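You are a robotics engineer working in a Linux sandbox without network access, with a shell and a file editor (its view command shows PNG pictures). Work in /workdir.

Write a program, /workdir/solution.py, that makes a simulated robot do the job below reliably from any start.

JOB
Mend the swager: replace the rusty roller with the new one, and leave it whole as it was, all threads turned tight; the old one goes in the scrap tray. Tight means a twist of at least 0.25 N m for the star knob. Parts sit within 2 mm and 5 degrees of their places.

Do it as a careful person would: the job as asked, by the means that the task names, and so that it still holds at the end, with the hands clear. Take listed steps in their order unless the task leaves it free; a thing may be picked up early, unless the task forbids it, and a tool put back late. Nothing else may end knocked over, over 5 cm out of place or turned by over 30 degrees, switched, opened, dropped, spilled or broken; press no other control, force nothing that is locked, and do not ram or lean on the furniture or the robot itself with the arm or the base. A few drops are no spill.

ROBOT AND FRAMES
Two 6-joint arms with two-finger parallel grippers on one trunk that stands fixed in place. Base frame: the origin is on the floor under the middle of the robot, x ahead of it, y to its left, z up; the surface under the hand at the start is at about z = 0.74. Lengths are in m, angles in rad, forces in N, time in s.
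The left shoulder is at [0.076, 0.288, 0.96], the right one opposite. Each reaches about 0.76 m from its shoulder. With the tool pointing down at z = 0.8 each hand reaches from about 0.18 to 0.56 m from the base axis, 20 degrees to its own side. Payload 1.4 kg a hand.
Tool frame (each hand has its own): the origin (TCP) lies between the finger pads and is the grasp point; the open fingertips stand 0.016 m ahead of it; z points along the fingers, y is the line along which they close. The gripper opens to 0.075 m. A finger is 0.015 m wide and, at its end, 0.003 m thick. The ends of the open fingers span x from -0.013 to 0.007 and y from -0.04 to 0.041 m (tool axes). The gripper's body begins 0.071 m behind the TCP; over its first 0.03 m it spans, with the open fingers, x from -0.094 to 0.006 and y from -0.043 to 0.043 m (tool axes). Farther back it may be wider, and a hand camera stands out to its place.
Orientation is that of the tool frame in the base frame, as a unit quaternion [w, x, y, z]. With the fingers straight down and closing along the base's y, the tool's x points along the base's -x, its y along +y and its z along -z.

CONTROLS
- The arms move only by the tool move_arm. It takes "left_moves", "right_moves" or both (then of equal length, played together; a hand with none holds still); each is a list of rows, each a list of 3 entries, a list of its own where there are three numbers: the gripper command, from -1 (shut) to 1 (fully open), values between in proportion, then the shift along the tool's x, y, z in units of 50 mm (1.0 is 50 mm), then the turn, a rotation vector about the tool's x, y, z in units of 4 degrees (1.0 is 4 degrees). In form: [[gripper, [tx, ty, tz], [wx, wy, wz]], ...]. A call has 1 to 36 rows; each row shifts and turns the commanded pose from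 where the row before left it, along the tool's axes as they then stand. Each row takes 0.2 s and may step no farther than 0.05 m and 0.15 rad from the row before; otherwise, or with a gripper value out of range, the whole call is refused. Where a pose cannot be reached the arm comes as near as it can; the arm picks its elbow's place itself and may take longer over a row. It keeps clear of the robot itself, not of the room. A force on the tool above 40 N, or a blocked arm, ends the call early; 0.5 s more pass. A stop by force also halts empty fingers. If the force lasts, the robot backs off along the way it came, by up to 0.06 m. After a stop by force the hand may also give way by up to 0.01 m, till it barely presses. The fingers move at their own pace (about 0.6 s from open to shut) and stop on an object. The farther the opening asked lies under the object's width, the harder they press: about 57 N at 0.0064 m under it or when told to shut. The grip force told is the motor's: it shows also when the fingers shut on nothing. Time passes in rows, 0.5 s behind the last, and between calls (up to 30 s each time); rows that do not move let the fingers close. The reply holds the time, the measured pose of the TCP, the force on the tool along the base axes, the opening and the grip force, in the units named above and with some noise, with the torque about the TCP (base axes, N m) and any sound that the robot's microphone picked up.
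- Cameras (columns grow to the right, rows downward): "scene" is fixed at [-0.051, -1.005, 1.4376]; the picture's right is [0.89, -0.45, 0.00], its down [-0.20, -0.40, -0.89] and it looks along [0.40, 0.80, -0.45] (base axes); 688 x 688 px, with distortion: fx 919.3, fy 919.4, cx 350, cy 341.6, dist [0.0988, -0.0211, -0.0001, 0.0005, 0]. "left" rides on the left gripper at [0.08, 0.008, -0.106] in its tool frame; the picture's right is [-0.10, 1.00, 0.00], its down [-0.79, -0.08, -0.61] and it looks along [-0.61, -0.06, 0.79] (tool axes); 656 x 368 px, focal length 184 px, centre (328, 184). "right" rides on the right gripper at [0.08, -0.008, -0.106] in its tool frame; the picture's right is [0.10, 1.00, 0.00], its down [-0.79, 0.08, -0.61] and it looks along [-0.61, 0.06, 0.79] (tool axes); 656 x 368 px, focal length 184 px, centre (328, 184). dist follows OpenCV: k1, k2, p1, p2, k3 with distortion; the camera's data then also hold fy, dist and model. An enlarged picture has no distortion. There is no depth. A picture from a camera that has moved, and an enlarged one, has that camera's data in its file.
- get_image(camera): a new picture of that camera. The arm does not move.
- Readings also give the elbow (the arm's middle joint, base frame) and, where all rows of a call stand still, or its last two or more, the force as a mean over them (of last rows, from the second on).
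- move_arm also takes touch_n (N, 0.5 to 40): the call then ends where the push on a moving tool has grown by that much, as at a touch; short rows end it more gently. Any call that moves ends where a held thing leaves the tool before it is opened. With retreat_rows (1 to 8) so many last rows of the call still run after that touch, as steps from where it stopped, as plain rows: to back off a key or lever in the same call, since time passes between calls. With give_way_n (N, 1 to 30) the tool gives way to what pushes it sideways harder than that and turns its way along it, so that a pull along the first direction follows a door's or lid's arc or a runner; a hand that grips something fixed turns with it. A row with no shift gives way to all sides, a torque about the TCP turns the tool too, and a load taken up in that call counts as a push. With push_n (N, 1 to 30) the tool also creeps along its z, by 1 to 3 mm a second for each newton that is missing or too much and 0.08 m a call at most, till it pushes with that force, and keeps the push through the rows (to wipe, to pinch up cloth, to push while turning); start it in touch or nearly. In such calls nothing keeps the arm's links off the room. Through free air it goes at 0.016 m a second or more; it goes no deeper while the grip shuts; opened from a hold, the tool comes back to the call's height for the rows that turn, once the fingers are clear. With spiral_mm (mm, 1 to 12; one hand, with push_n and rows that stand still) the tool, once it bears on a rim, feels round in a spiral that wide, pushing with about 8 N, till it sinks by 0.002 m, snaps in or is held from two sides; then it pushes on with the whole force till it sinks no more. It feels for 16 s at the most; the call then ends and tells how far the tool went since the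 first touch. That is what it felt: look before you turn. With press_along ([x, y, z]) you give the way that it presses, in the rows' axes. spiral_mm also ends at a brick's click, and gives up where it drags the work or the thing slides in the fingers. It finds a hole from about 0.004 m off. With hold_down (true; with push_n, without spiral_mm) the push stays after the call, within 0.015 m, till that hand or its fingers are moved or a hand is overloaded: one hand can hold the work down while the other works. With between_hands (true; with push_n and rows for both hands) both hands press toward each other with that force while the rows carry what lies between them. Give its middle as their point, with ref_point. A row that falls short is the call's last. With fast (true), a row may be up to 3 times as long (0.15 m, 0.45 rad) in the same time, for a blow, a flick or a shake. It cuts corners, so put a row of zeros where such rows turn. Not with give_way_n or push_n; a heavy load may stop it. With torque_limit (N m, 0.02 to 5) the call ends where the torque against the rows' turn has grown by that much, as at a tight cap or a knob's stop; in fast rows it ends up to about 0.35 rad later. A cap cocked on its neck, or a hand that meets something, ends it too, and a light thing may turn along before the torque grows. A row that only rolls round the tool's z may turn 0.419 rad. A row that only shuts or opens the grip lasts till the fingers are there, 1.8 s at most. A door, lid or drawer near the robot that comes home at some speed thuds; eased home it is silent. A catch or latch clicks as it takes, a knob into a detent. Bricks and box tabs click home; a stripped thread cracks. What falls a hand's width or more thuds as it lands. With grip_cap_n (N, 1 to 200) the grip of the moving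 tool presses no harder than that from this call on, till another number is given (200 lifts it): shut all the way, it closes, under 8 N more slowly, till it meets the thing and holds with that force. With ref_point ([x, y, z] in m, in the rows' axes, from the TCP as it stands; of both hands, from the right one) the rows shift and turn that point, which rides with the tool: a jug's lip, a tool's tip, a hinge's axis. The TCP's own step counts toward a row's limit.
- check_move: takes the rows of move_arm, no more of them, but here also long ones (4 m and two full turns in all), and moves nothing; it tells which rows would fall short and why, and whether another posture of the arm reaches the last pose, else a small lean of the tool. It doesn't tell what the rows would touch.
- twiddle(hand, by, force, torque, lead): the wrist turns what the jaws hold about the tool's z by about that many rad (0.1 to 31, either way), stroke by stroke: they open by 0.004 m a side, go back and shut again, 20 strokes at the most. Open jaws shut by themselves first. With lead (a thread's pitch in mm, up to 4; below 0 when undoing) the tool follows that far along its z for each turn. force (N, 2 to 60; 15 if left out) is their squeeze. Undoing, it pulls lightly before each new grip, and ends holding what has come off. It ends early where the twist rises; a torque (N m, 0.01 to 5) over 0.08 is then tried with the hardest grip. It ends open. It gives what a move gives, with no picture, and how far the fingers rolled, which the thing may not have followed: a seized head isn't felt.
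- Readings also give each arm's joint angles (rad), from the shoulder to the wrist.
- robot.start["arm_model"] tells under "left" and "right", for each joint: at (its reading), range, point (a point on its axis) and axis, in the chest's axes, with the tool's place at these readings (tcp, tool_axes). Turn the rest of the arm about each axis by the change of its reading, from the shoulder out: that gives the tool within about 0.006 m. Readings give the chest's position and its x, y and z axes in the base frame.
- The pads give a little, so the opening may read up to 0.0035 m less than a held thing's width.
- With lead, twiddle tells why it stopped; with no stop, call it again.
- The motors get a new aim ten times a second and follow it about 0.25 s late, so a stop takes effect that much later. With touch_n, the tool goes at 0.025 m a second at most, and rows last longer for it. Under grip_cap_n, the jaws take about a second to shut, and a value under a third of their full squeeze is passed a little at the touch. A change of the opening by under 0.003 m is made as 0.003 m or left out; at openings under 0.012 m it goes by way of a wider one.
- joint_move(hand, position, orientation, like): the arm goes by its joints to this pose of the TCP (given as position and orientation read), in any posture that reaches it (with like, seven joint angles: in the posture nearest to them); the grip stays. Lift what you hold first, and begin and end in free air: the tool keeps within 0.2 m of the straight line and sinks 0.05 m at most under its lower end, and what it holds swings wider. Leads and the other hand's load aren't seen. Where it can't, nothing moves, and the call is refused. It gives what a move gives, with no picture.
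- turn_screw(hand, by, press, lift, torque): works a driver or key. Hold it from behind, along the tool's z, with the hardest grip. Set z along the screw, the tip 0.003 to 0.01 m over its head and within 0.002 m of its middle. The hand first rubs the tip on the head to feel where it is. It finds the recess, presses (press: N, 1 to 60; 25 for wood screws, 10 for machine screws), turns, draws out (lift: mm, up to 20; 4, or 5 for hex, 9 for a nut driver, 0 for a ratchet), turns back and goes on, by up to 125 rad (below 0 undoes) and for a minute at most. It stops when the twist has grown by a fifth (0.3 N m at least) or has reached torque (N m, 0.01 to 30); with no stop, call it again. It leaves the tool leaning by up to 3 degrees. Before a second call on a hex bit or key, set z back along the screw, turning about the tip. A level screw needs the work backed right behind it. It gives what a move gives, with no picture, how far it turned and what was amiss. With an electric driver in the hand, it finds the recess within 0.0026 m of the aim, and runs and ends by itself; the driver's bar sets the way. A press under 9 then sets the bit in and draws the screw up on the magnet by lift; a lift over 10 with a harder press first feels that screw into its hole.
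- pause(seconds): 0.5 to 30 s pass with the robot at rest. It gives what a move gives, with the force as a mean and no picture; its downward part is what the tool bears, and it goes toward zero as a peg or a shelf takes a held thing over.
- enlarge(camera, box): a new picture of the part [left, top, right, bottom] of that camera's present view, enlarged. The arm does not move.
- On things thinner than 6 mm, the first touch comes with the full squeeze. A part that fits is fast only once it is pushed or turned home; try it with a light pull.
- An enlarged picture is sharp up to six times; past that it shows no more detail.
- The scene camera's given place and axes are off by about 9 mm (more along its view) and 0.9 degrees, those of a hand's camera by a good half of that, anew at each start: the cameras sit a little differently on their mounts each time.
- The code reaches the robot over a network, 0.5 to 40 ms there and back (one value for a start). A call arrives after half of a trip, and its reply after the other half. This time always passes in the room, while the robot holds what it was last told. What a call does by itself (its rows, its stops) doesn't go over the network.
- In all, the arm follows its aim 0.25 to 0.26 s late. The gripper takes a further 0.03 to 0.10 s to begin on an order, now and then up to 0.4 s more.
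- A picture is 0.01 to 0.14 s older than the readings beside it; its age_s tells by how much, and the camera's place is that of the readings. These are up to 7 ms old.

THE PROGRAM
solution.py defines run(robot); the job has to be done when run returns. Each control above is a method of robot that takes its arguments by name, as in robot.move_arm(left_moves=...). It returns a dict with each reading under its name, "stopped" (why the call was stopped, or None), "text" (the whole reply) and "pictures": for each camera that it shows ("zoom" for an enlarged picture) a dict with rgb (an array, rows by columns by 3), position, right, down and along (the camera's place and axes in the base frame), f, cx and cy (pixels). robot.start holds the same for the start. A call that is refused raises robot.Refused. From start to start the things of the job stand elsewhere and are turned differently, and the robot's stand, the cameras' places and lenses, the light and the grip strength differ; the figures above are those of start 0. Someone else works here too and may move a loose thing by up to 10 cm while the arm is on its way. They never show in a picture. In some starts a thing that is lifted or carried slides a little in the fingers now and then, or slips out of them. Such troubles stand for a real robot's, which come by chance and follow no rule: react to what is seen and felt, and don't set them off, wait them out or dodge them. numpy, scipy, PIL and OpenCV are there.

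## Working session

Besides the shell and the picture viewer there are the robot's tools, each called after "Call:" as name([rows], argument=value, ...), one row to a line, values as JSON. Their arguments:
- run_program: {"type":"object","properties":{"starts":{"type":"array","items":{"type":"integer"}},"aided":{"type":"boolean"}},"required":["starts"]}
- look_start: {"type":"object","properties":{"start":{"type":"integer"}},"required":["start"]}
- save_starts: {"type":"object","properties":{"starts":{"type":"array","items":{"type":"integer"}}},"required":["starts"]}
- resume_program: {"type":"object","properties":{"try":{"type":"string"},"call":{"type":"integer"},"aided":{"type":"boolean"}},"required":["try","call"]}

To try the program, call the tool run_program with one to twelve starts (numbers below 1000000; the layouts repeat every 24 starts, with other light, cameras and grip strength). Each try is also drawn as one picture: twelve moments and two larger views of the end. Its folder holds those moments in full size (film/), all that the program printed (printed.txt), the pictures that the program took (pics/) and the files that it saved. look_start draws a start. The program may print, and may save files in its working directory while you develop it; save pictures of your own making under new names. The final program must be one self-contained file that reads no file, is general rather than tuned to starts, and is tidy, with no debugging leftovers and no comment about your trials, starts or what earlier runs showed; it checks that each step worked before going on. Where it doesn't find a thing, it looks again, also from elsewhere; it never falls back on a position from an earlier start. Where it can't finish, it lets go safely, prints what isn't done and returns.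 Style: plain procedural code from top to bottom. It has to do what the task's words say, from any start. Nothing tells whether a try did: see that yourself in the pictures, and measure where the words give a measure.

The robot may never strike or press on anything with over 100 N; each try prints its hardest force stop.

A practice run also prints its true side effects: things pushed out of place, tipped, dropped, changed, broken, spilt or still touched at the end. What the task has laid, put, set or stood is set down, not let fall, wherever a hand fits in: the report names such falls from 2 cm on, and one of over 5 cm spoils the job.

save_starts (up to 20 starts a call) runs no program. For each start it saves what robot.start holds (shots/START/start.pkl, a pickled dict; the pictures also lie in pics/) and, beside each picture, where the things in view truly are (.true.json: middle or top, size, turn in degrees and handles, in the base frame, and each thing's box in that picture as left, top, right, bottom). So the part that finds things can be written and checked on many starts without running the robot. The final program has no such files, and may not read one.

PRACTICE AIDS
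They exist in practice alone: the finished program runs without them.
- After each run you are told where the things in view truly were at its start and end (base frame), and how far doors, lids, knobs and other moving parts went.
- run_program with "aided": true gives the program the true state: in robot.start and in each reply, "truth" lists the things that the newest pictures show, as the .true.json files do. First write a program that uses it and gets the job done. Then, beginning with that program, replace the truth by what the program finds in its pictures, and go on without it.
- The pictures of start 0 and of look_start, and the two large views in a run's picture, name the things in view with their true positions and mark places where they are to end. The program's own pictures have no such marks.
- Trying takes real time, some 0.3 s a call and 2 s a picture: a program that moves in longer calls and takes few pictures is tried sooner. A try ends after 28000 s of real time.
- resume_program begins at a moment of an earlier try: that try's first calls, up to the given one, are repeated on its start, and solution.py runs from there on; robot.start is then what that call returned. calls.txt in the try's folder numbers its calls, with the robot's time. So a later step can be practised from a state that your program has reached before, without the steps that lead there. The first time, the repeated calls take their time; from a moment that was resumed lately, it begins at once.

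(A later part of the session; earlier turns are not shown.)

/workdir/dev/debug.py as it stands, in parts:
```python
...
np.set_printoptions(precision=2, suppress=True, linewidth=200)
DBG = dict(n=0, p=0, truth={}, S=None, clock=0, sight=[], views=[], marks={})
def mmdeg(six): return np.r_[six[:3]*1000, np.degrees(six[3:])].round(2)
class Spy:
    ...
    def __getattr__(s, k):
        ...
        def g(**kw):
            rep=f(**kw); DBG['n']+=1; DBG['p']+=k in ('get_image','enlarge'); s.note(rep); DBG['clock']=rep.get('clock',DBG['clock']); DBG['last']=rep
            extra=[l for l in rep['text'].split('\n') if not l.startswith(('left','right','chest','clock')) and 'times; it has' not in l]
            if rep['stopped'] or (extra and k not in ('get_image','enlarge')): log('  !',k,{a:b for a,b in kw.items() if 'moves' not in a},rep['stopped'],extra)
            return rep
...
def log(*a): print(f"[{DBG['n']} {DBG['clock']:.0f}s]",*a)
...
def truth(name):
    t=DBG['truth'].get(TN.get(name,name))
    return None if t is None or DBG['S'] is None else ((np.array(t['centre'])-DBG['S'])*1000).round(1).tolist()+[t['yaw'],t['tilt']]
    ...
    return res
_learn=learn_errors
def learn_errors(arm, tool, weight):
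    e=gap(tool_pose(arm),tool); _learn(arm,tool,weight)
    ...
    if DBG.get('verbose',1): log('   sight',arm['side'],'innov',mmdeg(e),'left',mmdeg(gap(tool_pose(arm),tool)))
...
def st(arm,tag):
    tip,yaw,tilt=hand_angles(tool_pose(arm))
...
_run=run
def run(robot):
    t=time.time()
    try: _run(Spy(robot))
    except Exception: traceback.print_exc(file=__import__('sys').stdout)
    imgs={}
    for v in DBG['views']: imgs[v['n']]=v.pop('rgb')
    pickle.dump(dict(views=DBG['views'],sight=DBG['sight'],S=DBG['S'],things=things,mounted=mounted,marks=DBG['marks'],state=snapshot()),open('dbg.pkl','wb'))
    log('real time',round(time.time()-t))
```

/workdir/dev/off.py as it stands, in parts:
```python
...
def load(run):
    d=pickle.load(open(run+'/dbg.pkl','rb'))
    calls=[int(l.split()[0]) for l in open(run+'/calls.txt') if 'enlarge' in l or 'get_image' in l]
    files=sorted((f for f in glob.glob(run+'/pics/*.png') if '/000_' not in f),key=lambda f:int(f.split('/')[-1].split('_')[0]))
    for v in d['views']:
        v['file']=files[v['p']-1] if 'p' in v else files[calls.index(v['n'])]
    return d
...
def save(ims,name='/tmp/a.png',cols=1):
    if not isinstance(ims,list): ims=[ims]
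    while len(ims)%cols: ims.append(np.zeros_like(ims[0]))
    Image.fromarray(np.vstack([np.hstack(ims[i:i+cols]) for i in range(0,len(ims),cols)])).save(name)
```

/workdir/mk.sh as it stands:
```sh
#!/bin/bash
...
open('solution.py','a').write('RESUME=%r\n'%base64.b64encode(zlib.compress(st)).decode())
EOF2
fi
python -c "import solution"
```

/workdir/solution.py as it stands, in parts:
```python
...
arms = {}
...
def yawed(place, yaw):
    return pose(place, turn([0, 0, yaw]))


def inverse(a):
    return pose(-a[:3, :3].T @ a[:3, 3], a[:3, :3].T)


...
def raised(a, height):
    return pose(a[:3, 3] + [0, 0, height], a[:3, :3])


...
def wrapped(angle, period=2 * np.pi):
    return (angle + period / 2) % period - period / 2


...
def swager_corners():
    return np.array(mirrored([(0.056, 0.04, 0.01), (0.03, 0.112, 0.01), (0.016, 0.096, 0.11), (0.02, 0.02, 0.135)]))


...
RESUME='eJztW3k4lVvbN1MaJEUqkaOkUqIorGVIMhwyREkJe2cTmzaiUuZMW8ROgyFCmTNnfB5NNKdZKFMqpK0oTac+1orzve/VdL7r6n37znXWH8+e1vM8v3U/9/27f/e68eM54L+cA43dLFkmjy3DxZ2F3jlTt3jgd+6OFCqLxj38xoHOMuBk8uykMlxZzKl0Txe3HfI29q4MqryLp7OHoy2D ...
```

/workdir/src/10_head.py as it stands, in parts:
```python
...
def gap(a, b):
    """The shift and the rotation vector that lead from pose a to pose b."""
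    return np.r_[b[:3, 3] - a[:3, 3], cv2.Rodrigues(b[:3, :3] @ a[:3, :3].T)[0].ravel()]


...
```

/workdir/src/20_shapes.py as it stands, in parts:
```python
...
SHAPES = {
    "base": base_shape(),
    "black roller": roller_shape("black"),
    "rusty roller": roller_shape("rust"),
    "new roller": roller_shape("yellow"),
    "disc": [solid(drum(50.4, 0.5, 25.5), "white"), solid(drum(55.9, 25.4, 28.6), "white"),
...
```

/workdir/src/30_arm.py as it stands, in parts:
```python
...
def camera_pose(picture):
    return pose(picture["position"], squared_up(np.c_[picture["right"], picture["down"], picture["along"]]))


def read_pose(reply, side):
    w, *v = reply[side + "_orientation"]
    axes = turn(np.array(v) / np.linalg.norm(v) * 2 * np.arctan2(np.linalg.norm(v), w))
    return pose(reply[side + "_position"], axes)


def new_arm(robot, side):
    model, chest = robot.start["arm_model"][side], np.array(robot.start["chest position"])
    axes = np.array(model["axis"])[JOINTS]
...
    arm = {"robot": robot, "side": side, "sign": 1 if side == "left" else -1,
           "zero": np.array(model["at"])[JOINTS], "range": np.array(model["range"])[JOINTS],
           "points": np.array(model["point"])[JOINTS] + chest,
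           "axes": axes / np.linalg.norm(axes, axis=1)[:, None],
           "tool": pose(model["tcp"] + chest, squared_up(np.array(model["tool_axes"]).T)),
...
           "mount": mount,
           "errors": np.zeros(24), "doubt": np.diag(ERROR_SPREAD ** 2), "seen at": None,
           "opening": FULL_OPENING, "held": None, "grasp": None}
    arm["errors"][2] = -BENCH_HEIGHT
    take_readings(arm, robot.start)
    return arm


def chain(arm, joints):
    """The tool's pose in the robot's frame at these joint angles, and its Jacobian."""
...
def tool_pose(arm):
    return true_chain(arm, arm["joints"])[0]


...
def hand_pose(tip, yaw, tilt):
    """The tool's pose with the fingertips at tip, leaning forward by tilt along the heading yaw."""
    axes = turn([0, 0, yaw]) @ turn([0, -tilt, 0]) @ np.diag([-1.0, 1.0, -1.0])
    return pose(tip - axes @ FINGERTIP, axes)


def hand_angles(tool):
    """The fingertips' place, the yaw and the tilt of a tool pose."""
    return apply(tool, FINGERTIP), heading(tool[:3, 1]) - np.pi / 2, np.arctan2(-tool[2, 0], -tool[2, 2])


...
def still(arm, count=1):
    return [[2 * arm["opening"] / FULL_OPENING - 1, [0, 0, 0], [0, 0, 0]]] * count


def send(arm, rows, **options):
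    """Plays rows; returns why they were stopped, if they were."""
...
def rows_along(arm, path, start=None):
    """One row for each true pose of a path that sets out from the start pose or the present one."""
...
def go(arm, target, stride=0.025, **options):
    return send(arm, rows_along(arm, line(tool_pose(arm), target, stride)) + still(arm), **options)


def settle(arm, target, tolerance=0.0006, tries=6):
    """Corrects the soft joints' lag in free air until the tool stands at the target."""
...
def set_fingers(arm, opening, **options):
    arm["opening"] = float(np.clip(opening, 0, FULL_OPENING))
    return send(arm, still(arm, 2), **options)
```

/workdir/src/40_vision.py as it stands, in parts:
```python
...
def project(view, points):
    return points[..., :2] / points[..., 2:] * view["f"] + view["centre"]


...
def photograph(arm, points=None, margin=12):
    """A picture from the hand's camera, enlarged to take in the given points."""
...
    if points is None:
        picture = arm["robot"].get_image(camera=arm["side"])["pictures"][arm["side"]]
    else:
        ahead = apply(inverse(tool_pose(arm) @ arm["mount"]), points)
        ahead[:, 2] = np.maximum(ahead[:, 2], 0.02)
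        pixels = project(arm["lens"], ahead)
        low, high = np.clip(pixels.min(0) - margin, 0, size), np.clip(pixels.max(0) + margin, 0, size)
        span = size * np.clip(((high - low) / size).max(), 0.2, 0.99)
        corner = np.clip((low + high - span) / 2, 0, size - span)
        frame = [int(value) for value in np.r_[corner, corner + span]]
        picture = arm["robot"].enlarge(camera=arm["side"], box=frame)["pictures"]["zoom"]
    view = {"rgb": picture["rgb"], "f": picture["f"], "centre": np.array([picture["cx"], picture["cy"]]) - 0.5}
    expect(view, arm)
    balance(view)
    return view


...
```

View /workdir/runs/009_start5/film.png

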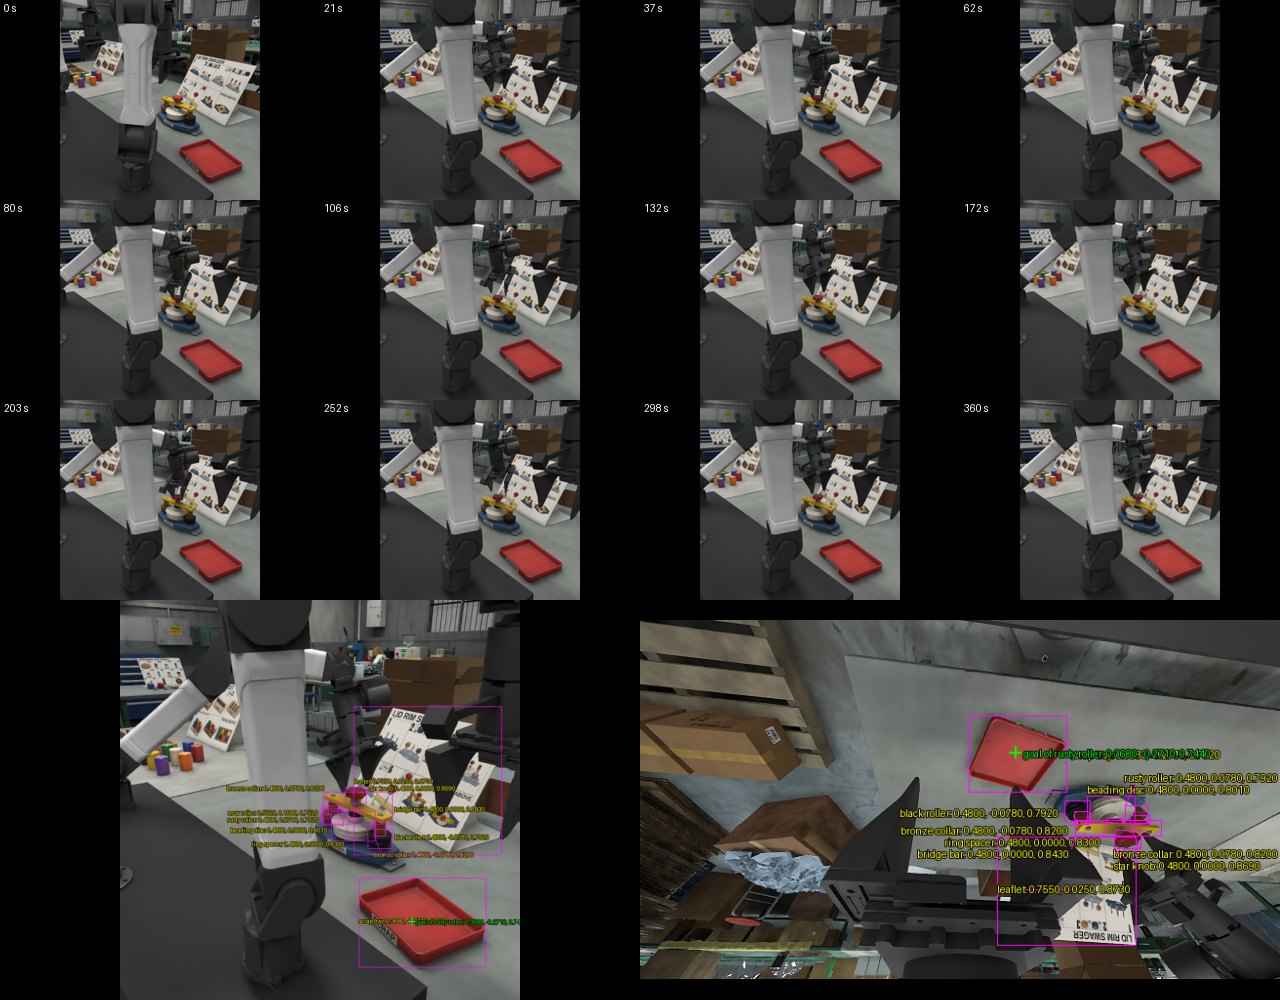

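```bash
cd /workdir; python - <<'EOF'
s=open('src/30_arm.py').read()
s=s.replace('''"lens": robot.start["pictures"][side], "given mount": mount, "mount": mount,''','''"lens": {"f": picture["f"], "centre": np.array([picture["cx"], picture["cy"]]),
                    "size": np.array(picture["rgb"].shape[1::-1])},
           "mount": mount,''')
s=s.replace('''    mount = inverse(read_pose(robot.start, side)) @ camera_pose(robot.start["pictures"][side])
''','''    picture = robot.start["pictures"][side]
    mount = inverse(read_pose(robot.start, side)) @ camera_pose(picture)
''')
open('src/30_arm.py','w').write(s)
s=open('src/40_vision.py').read()
s=s.replace('''    lens = arm["lens"]
    size = np.array(lens["rgb"].shape[1::-1])
''','''    size = arm["lens"]["size"]
''').replace('''project({"f": lens["f"], "centre": [lens["cx"], lens["cy"]]}, ahead)''','''project(arm["lens"], ahead)''')
open('src/40_vision.py','w').write(s)
s=open('dev/debug.py').read()
s=s.replace("""arms={h:{k:v for k,v in a.items() if k not in('robot','lens')} for h,a in arms.items()}),open""","""marks=DBG['marks'],state=snapshot()),open""")
s=s.replace("sight=[], views=[])","sight=[], views=[], marks={})")
s=s.replace("_run=run\n",'''STATE=('things','mounted','memory')
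def snapshot():
    return pickle.dumps(dict(arms={h:{k:v for k,v in a.items() if k!='robot'} for h,a in arms.items()},S=DBG['S'],n=DBG['n'],truth=DBG['truth'],**{k:globals()[k] for k in STATE if k in globals()}))
def mark(tag):
    DBG['marks'][DBG['n']]=(tag,snapshot()); log('==',tag)
def restore(robot):
    import base64,zlib
    d=pickle.loads(zlib.decompress(base64.b64decode(RESUME))); DBG['S']=d['S']; DBG['n']=d['n']; DBG['truth']={**d.get('truth',{}),**DBG['truth']}
    for h,a in d['arms'].items(): arms[h]=dict(a,robot=robot)
    for k in STATE:
        if k in d: globals()[k].clear(); globals()[k].update(d[k])
def st(arm,tag):
    tip,yaw,tilt=hand_angles(tool_pose(arm))
    log(tag,'tip',(tip*1000).round(1),'yaw %.1f tilt %.1f'%(np.degrees(wrapped(yaw)),np.degrees(tilt)),'w %.1f'%(arm['width']*1000),'F',arm['force'],'T',arm['torque'])
_run=run
''')
open('dev/debug.py','w').write(s)
open('mk.sh','w').write('''#!/bin/bash
# mk.sh [experiment.py|-] [run_dir call|end]: development build
cd /workdir; E=$1; [ "$E" = "-" ] && E=""
cat src/*.py $E dev/debug.py > solution.py
if [ -n "$2" ]; then python - $2 $3 <<'EOF2'
import sys,pickle,zlib,base64
d=pickle.load(open('runs/'+sys.argv[1]+'/dbg.pkl','rb'))
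st=d['state'] if sys.argv[2]=='end' else d['marks'][int(sys.argv[2])][1]
open('solution.py','a').write('RESUME=%r\\n'%base64.b64encode(zlib.compress(st)).decode())
EOF2
fi
python -c "import solution"
''')
import pickle,numpy as np
d=pickle.load(open('runs/009_start5/dbg.pkl','rb'))
if 'state' not in d:
    st=pickle.load(open('shots/5/start.pkl','rb'))
    for h,a in d['arms'].items():
        p=st['pictures'][h]; a['lens']=dict(f=p['f'],centre=np.array([p['cx'],p['cy']]),size=np.array(p['rgb'].shape[1::-1]))
    d['state']=pickle.dumps(dict(arms=d['arms'],S=d['S'],n=229,things=d['things'],mounted=d['mounted']))
    pickle.dump(d,open('runs/009_start5/dbg.pkl','wb'))
EOF
cat > dev/x3.py <<'EOF'
def helix(T,a,rise): 
    n=int(abs(a)/.14)+1
    return [yawed([0,0,rise*k/n],a*k/n)@T for k in range(1,n+1)]
def run(robot):
    restore(robot); arm=arms['left']; tilt=.47; z=.1155+.013
    y0=np.radians(-95); A=2*np.pi/3
    T=hand_pose(np.array([0,0,z]),y0,tilt); set_fingers(arm,.062); go(arm,T); settle(arm,T,.001,3)
    for k in range(20):
        set_fingers(arm,0); z0=tool_pose(arm)[2,3]
        U=raised(T,.012); path=[U]+helix(U,A,.0005)
        send(arm,rows_along(arm,path,T)+still(arm,1)); st(arm,'turned %d rise %.1f'%(k,1000*(tool_pose(arm)[2,3]-z0)))
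        if tool_pose(arm)[2,3]-z0>.005: break
        E=raised(path[-1],-.012); r=rows_along(arm,[E],path[-1]); arm['opening']=.062
        back=helix(E,-A,0); send(arm,r+still(arm,1)+rows_along(arm,back,E)); T=back[-1]
    mark('free'); log(truth('knob'))
    E=path[-1]; go(arm,raised(E,.02)); photograph(arm,swager_corners()); log(truth('knob'))
    for dy in (0,-.5):
        go(arm,hand_pose(np.array([.03,0,.17]),dy-.2,.6)); photograph(arm,np.array([[0,0,.09],[0,0,.15],[.03,0,.2]]))
    robot.enlarge(camera='scene',box=[200,150,500,450])
    mark('lifted')
EOF
./mk.sh dev/x3.py 009_start5 end
```

```text
(no output)
```

Call:
resume_program(try="009_start5", call=229, aided=true)

```text
start 5: the program ran to its end; ended at 392 s after 18 calls; force stops 0; side effects: swager knob is still touched; picture: runs/010_start5/film.png
truly, at the start (base frame, m): new roller middle [0.552, 0.168, 0.752], turned -11.0 degrees; black roller middle [0.48, -0.078, 0.792], turned -90.0 degrees; beading disc middle [0.48, 0.0, 0.801], turned -90.0 degrees; ring spacer middle [0.48, 0.0, 0.83], turned -90.0 degrees; bronze collar middle [0.48, 0.078, 0.82], turned -90.0 degrees; bronze collar middle [0.48, -0.078, 0.82], turned -90.0 degrees; bridge bar middle [0.48, 0.0, 0.843], turned -90.0 degrees; star knob middle [0.48, 0.0, 0.862], turned -90.0 degrees; rusty roller middle [0.48, 0.078, 0.792], turned -90.0 degrees; scrap tray top [0.368, -0.271, 0.744], turned -102.0 degrees; scrap tray middle [0.368, -0.271, 0.752], turned -102.0 degrees
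truly, at the end (base frame, m): new roller middle [0.552, 0.168, 0.752], turned -11.0 degrees; black roller middle [0.48, -0.078, 0.792], turned -90.0 degrees; beading disc middle [0.48, 0.0, 0.801], turned -90.0 degrees; ring spacer middle [0.48, 0.0, 0.83], turned -90.0 degrees; bronze collar middle [0.48, 0.078, 0.82], turned -90.0 degrees; bronze collar middle [0.48, -0.078, 0.82], turned -90.0 degrees; bridge bar middle [0.48, 0.0, 0.843], turned -90.0 degrees; star knob middle [0.506, 0.001, 0.909], turned -70.0 degrees; rusty roller middle [0.48, 0.078, 0.792], turned -90.0 degrees; scrap tray top [0.368, -0.271, 0.744], turned -102.0 degrees; leaflet middle [0.755, 0.025, 0.873], turned -101.0 degrees; scrap tray middle [0.368, -0.271, 0.752], turned -102.0 degrees
[234 368s] turned 0 rise 1.4 tip [ -0.1   1.2 127.2] yaw 25.2 tilt 25.6 w 41.0 F [-4.9  5.  -4.6] T [-0.86 -0.3  -0.02]
[237 378s] turned 1 rise 1.5 tip [ -0.3   0.6 128. ] yaw 25.5 tilt 25.8 w 41.0 F [-0.6  2.7 -4.2] T [-0.29 -0.13 -0.05]
[240 387s] turned 2 rise 11.2 tip [ -0.8   0.8 139.3] yaw 24.8 tilt 26.0 w 41.0 F [-0.2 -0.4 -0.3] T [ 0.02  0.01 -0.03]
[240 387s] == free
[240 387s] [-2.0, -1.0, 141.0, -4.0, 0]
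[242 388s] [-1.0, -5.0, 163.0, -4.0, 1]
[247 392s] == lifted
[247 392s] real time 40
```

```bash
cd /workdir; ls runs/010_start5/pics/*.png | tail; cat runs/010_start5/calls.txt | tail -22; python - <<'EOF'
from PIL import Image
import glob,numpy as np
f=sorted(glob.glob('runs/010_start5/pics/*zoom.png'))[-4:]
im=[Image.open(x).convert('RGB') for x in f]; print([i.size for i in im])
W=Image.new('RGB',(1350,1104))
for k in range(3): W.paste(im[k],(0,368*k))
W.paste(im[3],(660,0)); W.save('/tmp/a.png')
EOF
```

```text
runs/010_start5/pics/267_zoom.png
runs/010_start5/pics/281_zoom.png
runs/010_start5/pics/283_zoom.png
runs/010_start5/pics/286_zoom.png
runs/010_start5/pics/287_zoom.png
226 353.9 s move_arm
227 355.0 s move_arm
228 359.7 s move_arm
229 359.8 s enlarge
230 360.7 s move_arm
231 361.7 s move_arm
232 362.6 s move_arm
233 364.3 s move_arm
234 368.2 s move_arm
235 372.4 s move_arm
236 374.1 s move_arm
237 378.0 s move_arm
238 382.2 s move_arm
239 383.4 s move_arm
240 387.3 s move_arm
241 388.3 s move_arm
242 388.3 s enlarge
243 390.3 s move_arm
244 390.3 s enlarge
245 392.1 s move_arm
246 392.1 s enlarge
247 392.2 s enlarge
[(656, 368), (656, 368), (656, 368), (688, 688)]
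```

View /tmp/a.png

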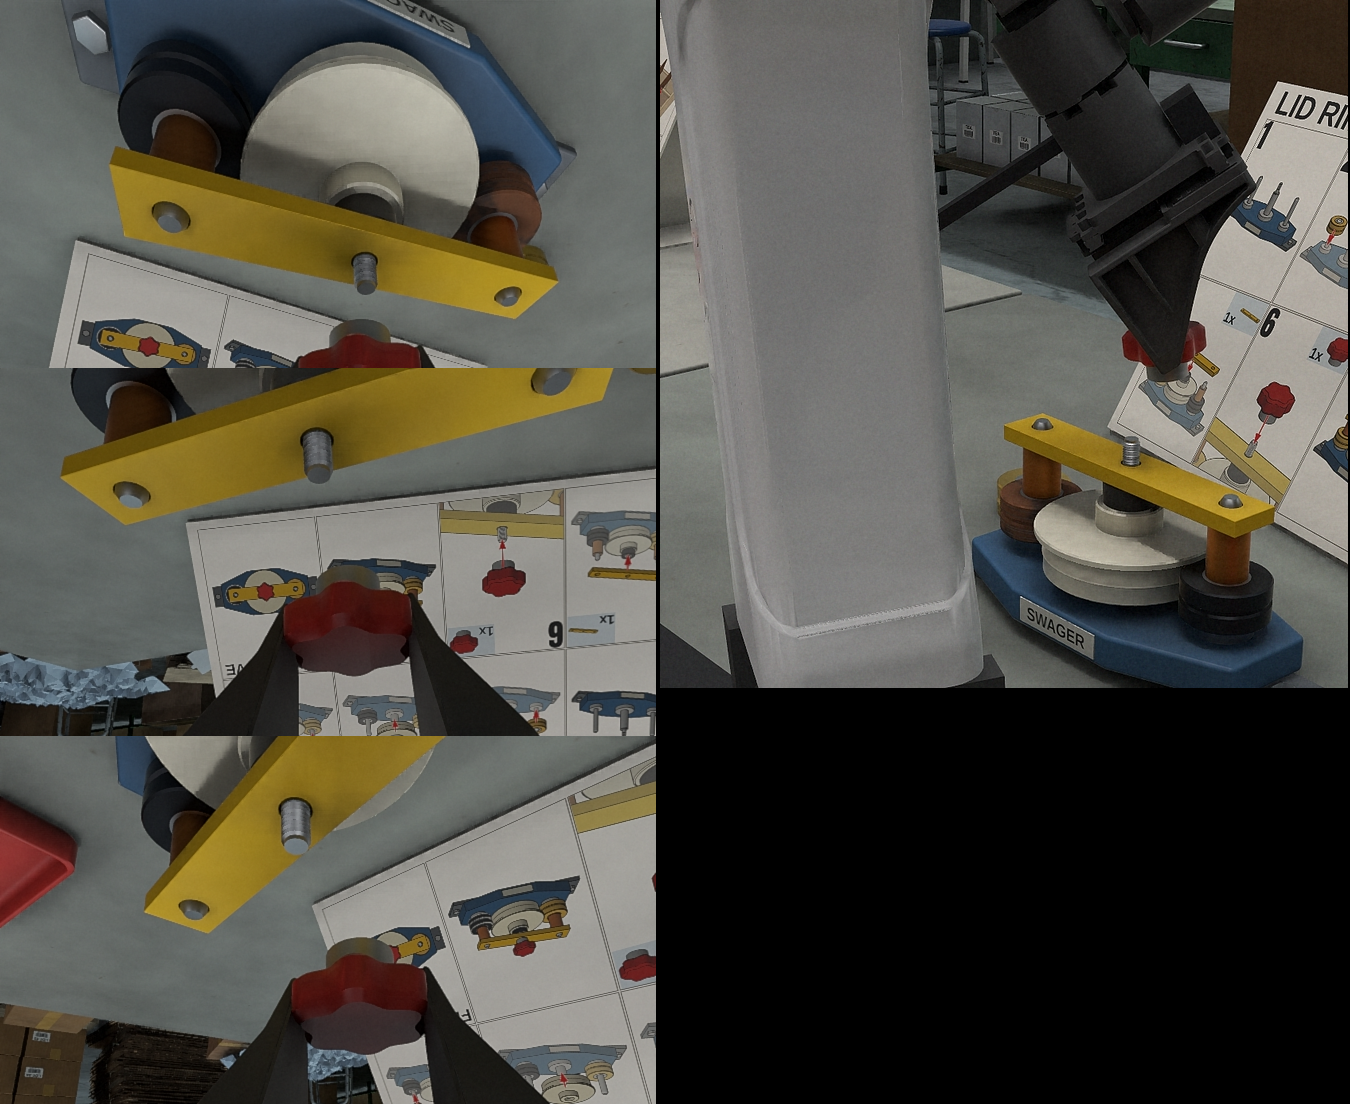

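```bash
cd /workdir; cat > dev/x3.py <<'EOF'
def helix(T,a,rise,step=.14): 
    n=int(abs(a)/step)+1
    return [yawed([0,0,rise*k/n],a*k/n)@T for k in range(1,n+1)]
def run(robot):
    restore(robot); arm=arms['left']; tilt=.47; z=.117+.012
    y0=np.radians(25); A=-2*np.pi/3
    T=hand_pose(np.array([0,0,z]),y0,tilt); go(arm,raised(T,.03)); go(arm,raised(T,.012)); settle(arm,raised(T,.012)); st(arm,'over'); log(truth('knob'))
    photograph(arm,swager_corners()); log(truth('knob'))
    for d in range(5):
        send(arm,rows_along(arm,[raised(T,.008-.004*d)],raised(T,.012-.004*d))+still(arm,2)); st(arm,'down')
    for k in range(24):
        if k: set_fingers(arm,0)
        U=raised(T,-.008 if k==0 else 0); path=helix(U,A,-.0005)
        stop=send(arm,rows_along(arm,path,U)+still(arm,1),torque_limit=.35); st(arm,'turned %d'%k)
        if stop: break
        E=raised(path[-1],.008 if k==0 else 0)
        if k==0:
            send(arm,rows_along(arm,[raised(E,.012)],path[-1])+still(arm,2)); st(arm,'pull')
            send(arm,rows_along(arm,[E],raised(E,.012))+still(arm,2)); st(arm,'back')
        arm['opening']=.062
        back=helix(E,-A,0,.4); send(arm,still(arm,1)+rows_along(arm,back,E)+still(arm),fast=True); T=back[-1]; st(arm,'ret')
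        if k in (0,15): mark('stroke %d'%k)
    mark('stopped')
    for i in range(2): robot.pause(seconds=1); log(DBG['last']['left_ft_torque'])
    P=hand_pose(np.array([0,0,hand_angles(tool_pose(arm))[0][2]]),hand_angles(tool_pose(arm))[1],tilt)
    for i in range(4):
        send(arm,rows_along(arm,[yawed([0,0,0],-.02)@P],P)+still(arm,3)); st(arm,'more')
    photograph(arm,swager_corners()); log(truth('knob')); log([t for t in DBG['last']['truth'] if 'knob' in t['name']])
    set_fingers(arm,.07); st(arm,'open'); go(arm,raised(tool_pose(arm),.04))
EOF
./mk.sh dev/x3.py 010_start5 end
```

```text
(no output)
```

Call:
resume_program(try="010_start5", call=247, aided=true)

```text
start 5: the program ran to its end; ended at 605 s after 96 calls; force stops 0; side effects: none; picture: runs/011_start5/film.png
truly, at the start (base frame, m): new roller middle [0.552, 0.168, 0.752], turned -11.0 degrees; black roller middle [0.48, -0.078, 0.792], turned -90.0 degrees; beading disc middle [0.48, 0.0, 0.801], turned -90.0 degrees; ring spacer middle [0.48, 0.0, 0.83], turned -90.0 degrees; bronze collar middle [0.48, 0.078, 0.82], turned -90.0 degrees; bronze collar middle [0.48, -0.078, 0.82], turned -90.0 degrees; bridge bar middle [0.48, 0.0, 0.843], turned -90.0 degrees; star knob middle [0.48, 0.0, 0.862], turned -90.0 degrees; rusty roller middle [0.48, 0.078, 0.792], turned -90.0 degrees; scrap tray top [0.368, -0.271, 0.744], turned -102.0 degrees; scrap tray middle [0.368, -0.271, 0.752], turned -102.0 degrees
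truly, at the end (base frame, m): new roller middle [0.552, 0.168, 0.752], turned -11.0 degrees; black roller middle [0.48, -0.078, 0.792], turned -90.0 degrees; beading disc middle [0.48, 0.0, 0.801], turned -90.0 degrees; ring spacer middle [0.48, 0.0, 0.83], turned -93.0 degrees; bronze collar middle [0.48, 0.078, 0.82], turned -90.0 degrees; bronze collar middle [0.48, -0.078, 0.82], turned -90.0 degrees; bridge bar middle [0.48, 0.0, 0.843], turned -90.0 degrees; star knob middle [0.645, 0.094, 0.761], turned 138.0 degrees; rusty roller middle [0.48, 0.078, 0.792], turned -90.0 degrees; scrap tray top [0.368, -0.271, 0.744], turned -102.0 degrees; leaflet middle [0.755, 0.025, 0.873], turned -101.0 degrees; scrap tray middle [0.368, -0.271, 0.752], turned -102.0 degrees
2  0.7 -0.6] T [-0.02  0.01  0.  ]
[313 540s] ret tip [ -0.1  -8.1 129.1] yaw 25.1 tilt 27.2 w 62.0 F [-1.7  1.5 -0.4] T [-0.01  0.02  0.01]
[315 546s] turned 17 tip [ -1.7  -8.5 129.2] yaw -94.7 tilt 27.9 w 0.0 F [-1.8  0.4 -1.4] T [ 0.01 -0.04 -0.01]
[316 548s] ret tip [ -0.1  -7.6 128. ] yaw 25.4 tilt 27.2 w 62.0 F [-1.6  0.9  0.1] T [-0.01  0.01 -0.03]
[318 553s] turned 18 tip [ -1.   -9.5 128.3] yaw -94.4 tilt 27.8 w 0.0 F [-2.9  1.3 -0.6] T [-0.02 -0.04  0.  ]
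[319 556s] ret tip [ -0.4  -8.6 127.2] yaw 25.3 tilt 27.3 w 62.0 F [-0.9  0.8  0. ] T [-0.03  0.01  0.01]
[321 561s] turned 19 tip [  0.   -9.8 127.4] yaw -94.7 tilt 27.8 w 0.0 F [ 0.6  0.5 -0.2] T [-0.01  0.02 -0.02]
[322 564s] ret tip [ -0.8  -9.2 125.9] yaw 25.1 tilt 26.9 w 62.0 F [-0.2  0.6 -0.3] T [-0.01  0.01 -0.01]
[324 569s] turned 20 tip [ -0.5  -9.2 127.4] yaw -94.4 tilt 28.0 w 0.0 F [-0.7 -0.8  0.1] T [ 0.02 -0.02  0.  ]
[325 571s] ret tip [ -0.8  -8.7 126.3] yaw 25.1 tilt 27.0 w 61.8 F [-1.   0.6  0.6] T [-0.01 -0.01 -0.01]
[327 576s] turned 21 tip [ -1.   -9.8 127.3] yaw -94.5 tilt 27.8 w 0.0 F [-0.7  1.3  0.3] T [-0.03 -0.01  0.03]
[328 579s] ret tip [ -0.3  -9.7 125.8] yaw 25.2 tilt 27.1 w 62.0 F [-1.2 -0.9  0.8] T [0.01 0.01 0.01]
[330 584s] turned 22 tip [ -1.1  -9.3 126.3] yaw -94.8 tilt 27.9 w 0.0 F [-2.2  1.1  0.6] T [-0.04  0.01  0.03]
[331 587s] ret tip [ -1.6  -9.3 125.3] yaw 25.2 tilt 27.0 w 62.0 F [-0.3  1.   0. ] T [-0.02 -0.01 -0.02]
[333 592s] turned 23 tip [ -2.7 -10.7 126.1] yaw -94.4 tilt 27.9 w 0.0 F [-1.  -0.2  0.1] T [-0.02  0.   -0.03]
[334 594s] ret tip [ -1.9  -9.2 125.2] yaw 25.2 tilt 27.1 w 62.0 F [-0.3  0.6  0.2] T [-0.01 -0.02 -0.01]
[334 594s] == stopped
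[335 596s] [-0.01, 0.02, -0.01]
[336 597s] [-0.01, 0.02, -0.02]
[337 599s] more tip [ -2.1  -8.4 121.6] yaw 24.3 tilt 27.1 w 62.0 F [ 0.1 -0.9  0.6] T [0.01 0.04 0.  ]
[338 600s] more tip [ -1.1  -8.9 122. ] yaw 23.4 tilt 27.3 w 62.0 F [ 0.7 -0.8  1. ] T [ 0.03 -0.03  0.  ]
[339 601s] more tip [ -1.5  -8.8 120.8] yaw 22.1 tilt 27.0 w 62.0 F [ 0.6 -0.9  0.4] T [ 0.02  0.01 -0.01]
[340 603s] more tip [ -2.8  -8.4 119.7] yaw 21.0 tilt 27.0 w 62.0 F [ 1.2 -1.1 -0.5] T [0.01 0.02 0.  ]
[341 603s] [165.0, 94.0, 21.0, 138.0, 90]
[341 603s] [{'name': 'star knob', 'centre': [0.645, 0.094, 0.761], 'size': [0.042, 0.048, 0.028], 'yaw': 138.0, 'tilt': 90, 'foot_top_z': [0.73, 0.792]}]
[342 604s] open tip [ -3.   -8.9 120. ] yaw 20.7 tilt 27.0 w 70.0 F [-0.7 -0.8 -0.3] T [-0.01  0.01  0.01]
[343 605s] real time 136
```

```bash
cd /workdir; cut -c1-170 runs/011_start5/printed.txt | head -60
```

```text
[255 402s] over tip [  2.1  -1.9 147. ] yaw 25.0 tilt 27.3 w 41.0 F [-0.1  0.2  0. ] T [ 0.01 -0.03 -0.02]
[255 402s] [0.0, -5.0, 149.0, -4.0, 1]
[256 402s] [0.0, -5.0, 149.0, -4.0, 1]
[257 404s] down tip [  1.3  -1.2 143.6] yaw 24.9 tilt 27.2 w 41.0 F [-0.3 -0.8 -0.8] T [0.01 0.01 0.01]
[258 405s] down tip [  1.6  -1.3 138.8] yaw 24.9 tilt 27.1 w 41.0 F [ 0.  -0.1  0.6] T [ 0.03  0.01 -0.03]
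[259 406s] down tip [  1.5  -1.  135.3] yaw 25.1 tilt 27.0 w 41.0 F [0.4 0.7 0.4] T [ 0.03 -0.01  0.03]
[260 407s] down tip [  1.4  -1.1 134.7] yaw 25.1 tilt 27.0 w 41.0 F [-0.4 -0.8  3.1] T [ 0.01  0.04 -0.01]
[261 408s] down tip [  1.1  -1.5 134.6] yaw 25.0 tilt 27.3 w 41.0 F [ 0.6 -1.   4.4] T [0.04 0.06 0.02]
[262 412s] turned 0 tip [  1.8  -7.  134.6] yaw -94.8 tilt 28.8 w 41.0 F [-1.2  0.8  1.7] T [0.   0.06 0.01]
[263 413s] pull tip [ -0.9  -3.2 144.1] yaw -94.7 tilt 27.7 w 41.0 F [-2.2  0.1 -0.6] T [0.   0.02 0.  ]
[264 414s] back tip [ -0.1  -3.1 134.5] yaw -94.9 tilt 27.8 w 41.0 F [0.8 0.2 0.8] T [0.01 0.02 0.01]
[265 417s] ret tip [  2.   -2.8 134.4] yaw 24.9 tilt 26.9 w 62.0 F [-1.   1.3 -0.2] T [-0.03  0.01  0.03]
[265 417s] == stroke 0
[267 422s] turned 1 tip [  3.1  -2.9 135.3] yaw -94.5 tilt 27.8 w 0.0 F [0.  0.7 0.7] T [ 0.   -0.02  0.03]
[268 424s] ret tip [  2.   -2.7 135.1] yaw 24.9 tilt 27.2 w 61.8 F [-2.6  2.  -1.1] T [-0.09 -0.01 -0.06]
[270 429s] turned 2 tip [  0.8  -4.7 134.3] yaw -94.9 tilt 27.6 w 0.0 F [-4.5  3.2 -1.3] T [0.   0.03 0.02]
[271 432s] ret tip [  1.1  -2.2 133.8] yaw 25.1 tilt 27.0 w 62.2 F [-1.   0.9  0.2] T [ 0.02  0.01 -0.01]
[273 437s] turned 3 tip [  1.4  -3.2 133.6] yaw -94.9 tilt 27.5 w 0.0 F [-4.3  1.7 -1.3] T [-0.02 -0.02  0.04]
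[274 440s] ret tip [  1.6  -4.  133. ] yaw 25.0 tilt 27.3 w 62.0 F [-0.1 -0.2 -0.3] T [-0.01  0.   -0.04]
[276 445s] turned 4 tip [  0.6  -3.7 134.5] yaw -94.6 tilt 27.7 w 0.0 F [-2.2  0.5 -1. ] T [ 0.04 -0.03  0.02]
[277 448s] ret tip [  1.6  -3.4 133.7] yaw 25.0 tilt 27.2 w 62.0 F [-2.   1.4  0.3] T [ 0.04 -0.02 -0.03]
[279 453s] turned 5 tip [  2.4  -3.8 133.4] yaw -94.5 tilt 27.5 w 0.0 F [-2.5  1.  -0.9] T [ 0.   -0.03  0.04]
[280 456s] ret tip [  1.4  -4.6 132.9] yaw 25.1 tilt 27.2 w 62.0 F [-0.4  1.8 -0.5] T [-0.03 -0.01 -0.01]
[282 461s] turned 6 tip [  0.9  -4.3 132.6] yaw -94.4 tilt 27.9 w 0.0 F [-0.8  0.5  0.2] T [ 0.01  0.02 -0.02]
[283 463s] ret tip [  0.3  -3.6 132.1] yaw 24.9 tilt 27.0 w 62.4 F [-1.4  1.   0.1] T [-0.01 -0.01  0.02]
[285 468s] turned 7 tip [  0.5  -5.4 132.7] yaw -94.6 tilt 27.7 w 0.0 F [-0.3 -0.3 -0.2] T [ 0.    0.01 -0.01]
[286 471s] ret tip [  1.4  -4.5 130.3] yaw 25.3 tilt 27.0 w 62.0 F [-1.2  1.2 -0.2] T [-0.01  0.01 -0.02]
[288 476s] turned 8 tip [  0.8  -4.6 131.7] yaw -94.7 tilt 27.8 w 0.0 F [-4.4  2.3  0.5] T [ 0.03 -0.05  0.03]
[289 479s] ret tip [  0.6  -4.6 131.4] yaw 25.3 tilt 27.2 w 62.2 F [-2.5  3.   0.5] T [-0.02 -0.01  0.  ]
[291 484s] turned 9 tip [  0.5  -5.2 132.1] yaw -94.5 tilt 27.9 w 0.0 F [-2.2  1.6  0.1] T [-0.01 -0.02  0.04]
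[292 486s] ret tip [  1.5  -5.1 131.4] yaw 25.0 tilt 27.1 w 62.2 F [-1.7  1.2  0. ] T [-0.03  0.   -0.01]
[294 491s] turned 10 tip [  0.8  -5.4 131.5] yaw -94.9 tilt 27.8 w 0.0 F [0.1 0.2 0.1] T [ 0.   -0.04  0.02]
[295 494s] ret tip [  0.1  -5.8 128.6] yaw 25.1 tilt 27.1 w 62.0 F [0.4 0.  0.4] T [0.02 0.04 0.  ]
[297 499s] turned 11 tip [ -0.2  -6.8 130.9] yaw -94.4 tilt 27.6 w 0.0 F [-1.6  0.4 -0.4] T [ 0.02 -0.01  0.03]
[298 502s] ret tip [ -0.4  -6.  130.2] yaw 25.0 tilt 27.1 w 61.6 F [-1.1  0.8  0.3] T [ 0.01  0.02 -0.01]
[300 507s] turned 12 tip [ -0.2  -6.9 129.4] yaw -94.6 tilt 27.7 w 0.0 F [ 1.1 -1.4 -0.3] T [0.03 0.04 0.02]
[301 510s] ret tip [ -1.   -5.  130.2] yaw 25.0 tilt 27.2 w 62.0 F [0.  1.  0.2] T [ 0.02 -0.04 -0.02]
[303 515s] turned 13 tip [ -0.7  -8.5 129.6] yaw -94.8 tilt 27.6 w 0.0 F [-4.2  2.5  0.1] T [-0.04 -0.02  0.03]
[304 517s] ret tip [  0.8  -5.8 129.4] yaw 25.4 tilt 27.3 w 62.4 F [-3.9  3.7 -0.1] T [-0.06  0.    0.03]
[306 522s] turned 14 tip [ -0.7  -7.1 129.4] yaw -94.6 tilt 27.6 w 0.0 F [-1.6  0.6 -0.4] T [ 0.01 -0.02 -0.02]
[307 525s] ret tip [ -0.1  -6.9 128.3] yaw 25.2 tilt 27.0 w 62.0 F [-0.3  1.4  0.7] T [ 0.03  0.01 -0.02]
[309 530s] turned 15 tip [ -0.8  -6.6 128.8] yaw -94.6 tilt 27.6 w 0.0 F [ 2.5 -2.1  0.2] T [0.01 0.05 0.03]
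[310 533s] ret tip [  0.   -6.5 129.3] yaw 25.1 tilt 27.2 w 61.6 F [ 0.8 -0.8  0.6] T [0.   0.   0.01]
[310 533s] == stroke 15
[312 538s] turned 16 tip [ -1.7  -7.6 130. ] yaw -94.6 tilt 27.9 w 0.0 F [-1.2  0.7 -0.6] T [-0.02  0.01  0.  ]
[313 540s] ret tip [ -0.1  -8.1 129.1] yaw 25.1 tilt 27.2 w 62.0 F [-1.7  1.5 -0.4] T [-0.01  0.02  0.01]
[315 546s] turned 17 tip [ -1.7  -8.5 129.2] yaw -94.7 tilt 27.9 w 0.0 F [-1.8  0.4 -1.4] T [ 0.01 -0.04 -0.01]
[316 548s] ret tip [ -0.1  -7.6 128. ] yaw 25.4 tilt 27.2 w 62.0 F [-1.6  0.9  0.1] T [-0.01  0.01 -0.03]
[318 553s] turned 18 tip [ -1.   -9.5 128.3] yaw -94.4 tilt 27.8 w 0.0 F [-2.9  1.3 -0.6] T [-0.02 -0.04  0.  ]
[319 556s] ret tip [ -0.4  -8.6 127.2] yaw 25.3 tilt 27.3 w 62.0 F [-0.9  0.8  0. ] T [-0.03  0.01  0.01]
[321 561s] turned 19 tip [  0.   -9.8 127.4] yaw -94.7 tilt 27.8 w 0.0 F [ 0.6  0.5 -0.2] T [-0.01  0.02 -0.02]
[322 564s] ret tip [ -0.8  -9.2 125.9] yaw 25.1 tilt 26.9 w 62.0 F [-0.2  0.6 -0.3] T [-0.01  0.01 -0.01]
[324 569s] turned 20 tip [ -0.5  -9.2 127.4] yaw -94.4 tilt 28.0 w 0.0 F [-0.7 -0.8  0.1] T [ 0.02 -0.02  0.  ]
[325 571s] ret tip [ -0.8  -8.7 126.3] yaw 25.1 tilt 27.0 w 61.8 F [-1.   0.6  0.6] T [-0.01 -0.01 -0.01]
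[327 576s] turned 21 tip [ -1.   -9.8 127.3] yaw -94.5 tilt 27.8 w 0.0 F [-0.7  1.3  0.3] T [-0.03 -0.01  0.03]
[328 579s] ret tip [ -0.3  -9.7 125.8] yaw 25.2 tilt 27.1 w 62.0 F [-1.2 -0.9  0.8] T [0.01 0.01 0.01]
[330 584s] turned 22 tip [ -1.1  -9.3 126.3] yaw -94.8 tilt 27.9 w 0.0 F [-2.2  1.1  0.6] T [-0.04  0.01  0.03]
[331 587s] ret tip [ -1.6  -9.3 125.3] yaw 25.2 tilt 27.0 w 62.0 F [-0.3  1.   0. ] T [-0.02 -0.01 -0.02]
[333 592s] turned 23 tip [ -2.7 -10.7 126.1] yaw -94.4 tilt 27.9 w 0.0 F [-1.  -0.2  0.1] T [-0.02  0.   -0.03]
[334 594s] ret tip [ -1.9  -9.2 125.2] yaw 25.2 tilt 27.1 w 62.0 F [-0.3  0.6  0.2] T [-0.01 -0.02 -0.01]
```

```bash
cd /workdir; python - <<'EOF'
s=open('dev/debug.py').read()
s=s.replace("rep=f(**kw); DBG['n']+=1;","rep=f(**kw); DBG['calls'].append((k,kw,{a:b for a,b in rep.items() if a not in ('pictures','truth')})); DBG['n']+=1;")
s=s.replace("views=[], marks={})","views=[], marks={}, calls=[])").replace("marks=DBG['marks'],","marks=DBG['marks'],calls=DBG['calls'],")
s=s.replace("_learn=learn_errors\n",'''_photo=photograph
def photograph(arm,*a,**k):
    view=_photo(arm,*a,**k); view['p']=DBG['p']
    DBG['views'].append(dict(n=DBG['n'],p=DBG['p'],rgb=None,f=view['f'],centre=view['centre'],eye=view['eye'],before=dict(view['poses']),poses=dict(view['poses']),groups=None,side=arm['side'],truth={n:truth(n) for n in SHAPES}))
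    return view
_learn=learn_errors
''')
open('dev/debug.py','w').write(s)
EOF
cat > dev/x4.py <<'EOF'
def run(robot):
    restore(robot); arm=arms['left']; rng=np.random.default_rng(0); rec=[]
    for tip,yaw,tilt in [([0,0,.17],.43,.47),([-.1,.12,.08],-.2,.3)]:
        T=hand_pose(np.array(tip),yaw,tilt); go(arm,T); q=arm['joints'].copy(); q0=q.copy(); d=np.ones(6)
        for k in range(45):
            d=np.where(rng.random(6)<.2,-d,d); d=np.where(np.abs(q-q0)>.03,-np.sign(q-q0),d)
            q2=q+d*rng.choice([0,.001,.002,.004,.008],6)
            step=gap(np.eye(4),inverse(chain(arm,q)[0])@chain(arm,q2)[0]); q=q2
            send(arm,[[-1,(step[:3]/.05).tolist(),(step[3:]/np.radians(4)).tolist()]]+still(arm,1+2*(k%3==0)))
            rec.append(np.r_[q-q0,arm['joints']-q0,arm['force'],DBG['clock']])
            if k%15==14: send(arm,still(arm,5)); rec.append(np.r_[q-q0,arm['joints']-q0,arm['force'],DBG['clock']])
    np.save('rec.npy',rec)
EOF
./mk.sh dev/x4.py 010_start5 end; python -c "import matplotlib; print(matplotlib.__version__)"
```

```text
Traceback (most recent call last):
  File "<string>", line 1, in <module>
    import matplotlib; print(matplotlib.__version__)
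    ^^^^^^^^^^^^^^^^^
ModuleNotFoundError: No module named 'matplotlib'
```

Call:
resume_program(try="010_start5", call=247, aided=true)

```text
start 5: the program ran to its end; ended at 505 s after 98 calls; force stops 0; side effects: swager knob is still touched; picture: runs/012_start5/film.png
truly, at the start (base frame, m): new roller middle [0.552, 0.168, 0.752], turned -11.0 degrees; black roller middle [0.48, -0.078, 0.792], turned -90.0 degrees; beading disc middle [0.48, 0.0, 0.801], turned -90.0 degrees; ring spacer middle [0.48, 0.0, 0.83], turned -90.0 degrees; bronze collar middle [0.48, 0.078, 0.82], turned -90.0 degrees; bronze collar middle [0.48, -0.078, 0.82], turned -90.0 degrees; bridge bar middle [0.48, 0.0, 0.843], turned -90.0 degrees; star knob middle [0.48, 0.0, 0.862], turned -90.0 degrees; rusty roller middle [0.48, 0.078, 0.792], turned -90.0 degrees; scrap tray top [0.368, -0.271, 0.744], turned -102.0 degrees; scrap tray middle [0.368, -0.271, 0.752], turned -102.0 degrees
truly, at the end (base frame, m): new roller middle [0.552, 0.168, 0.752], turned -11.0 degrees; black roller middle [0.48, -0.078, 0.792], turned -90.0 degrees; beading disc middle [0.48, 0.0, 0.801], turned -90.0 degrees; ring spacer middle [0.48, 0.0, 0.83], turned -90.0 degrees; bronze collar middle [0.48, 0.078, 0.82], turned -90.0 degrees; bronze collar middle [0.48, -0.078, 0.82], turned -90.0 degrees; bridge bar middle [0.48, 0.0, 0.843], turned -90.0 degrees; star knob middle [0.393, 0.116, 0.82], turned -42.0 degrees; rusty roller middle [0.48, 0.078, 0.792], turned -90.0 degrees; scrap tray top [0.368, -0.271, 0.744], turned -102.0 degrees; scrap tray middle [0.368, -0.271, 0.752], turned -102.0 degrees; leaflet middle [0.755, 0.025, 0.873], turned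 -101.0 degrees
[345 505s] real time 126
```

```bash
cd /workdir; cat > dev/plot.py <<'EOF'
import numpy as np, cv2
def panel(series,w=640,h=200,title='',xs=None):
    im=np.full((h,w,3),255,np.uint8); lo=min(np.min(s) for s in series); hi=max(np.max(s) for s in series)+1e-9
    cols=[(0,0,200),(200,0,0),(0,150,0),(0,0,0)]
    for s,c in zip(series,cols):
        x=np.linspace(5,w-5,len(s)) if xs is None else 5+(xs-xs.min())/np.ptp(xs)*(w-10)
        p=np.c_[x,h-8-(np.array(s)-lo)/(hi-lo)*(h-16)].astype(np.int32)
        cv2.polylines(im,[p],False,c,1,cv2.LINE_AA)
        for q in p: cv2.circle(im,tuple(q),2,c,-1)
    cv2.putText(im,f'{title} {lo:.1f}..{hi:.1f}',(5,14),0,.45,(0,0,0)); cv2.rectangle(im,(0,0),(w-1,h-1),(150,150,150)); return im
EOF
cd dev; python - <<'EOF'
from plot import *
r=np.load('../runs/012_start5/rec.npy'); r[:,:12]*=1000
cv2.imwrite('/tmp/a.png',np.vstack([np.hstack([panel([r[a:a+48,j],r[a:a+48,6+j],r[a:a+48,j]-r[a:a+48,6+j]],title=f'q{j}',h=170) for a in (0,48)]) for j in range(6)]))
EOF
```

```text
(no output)
```

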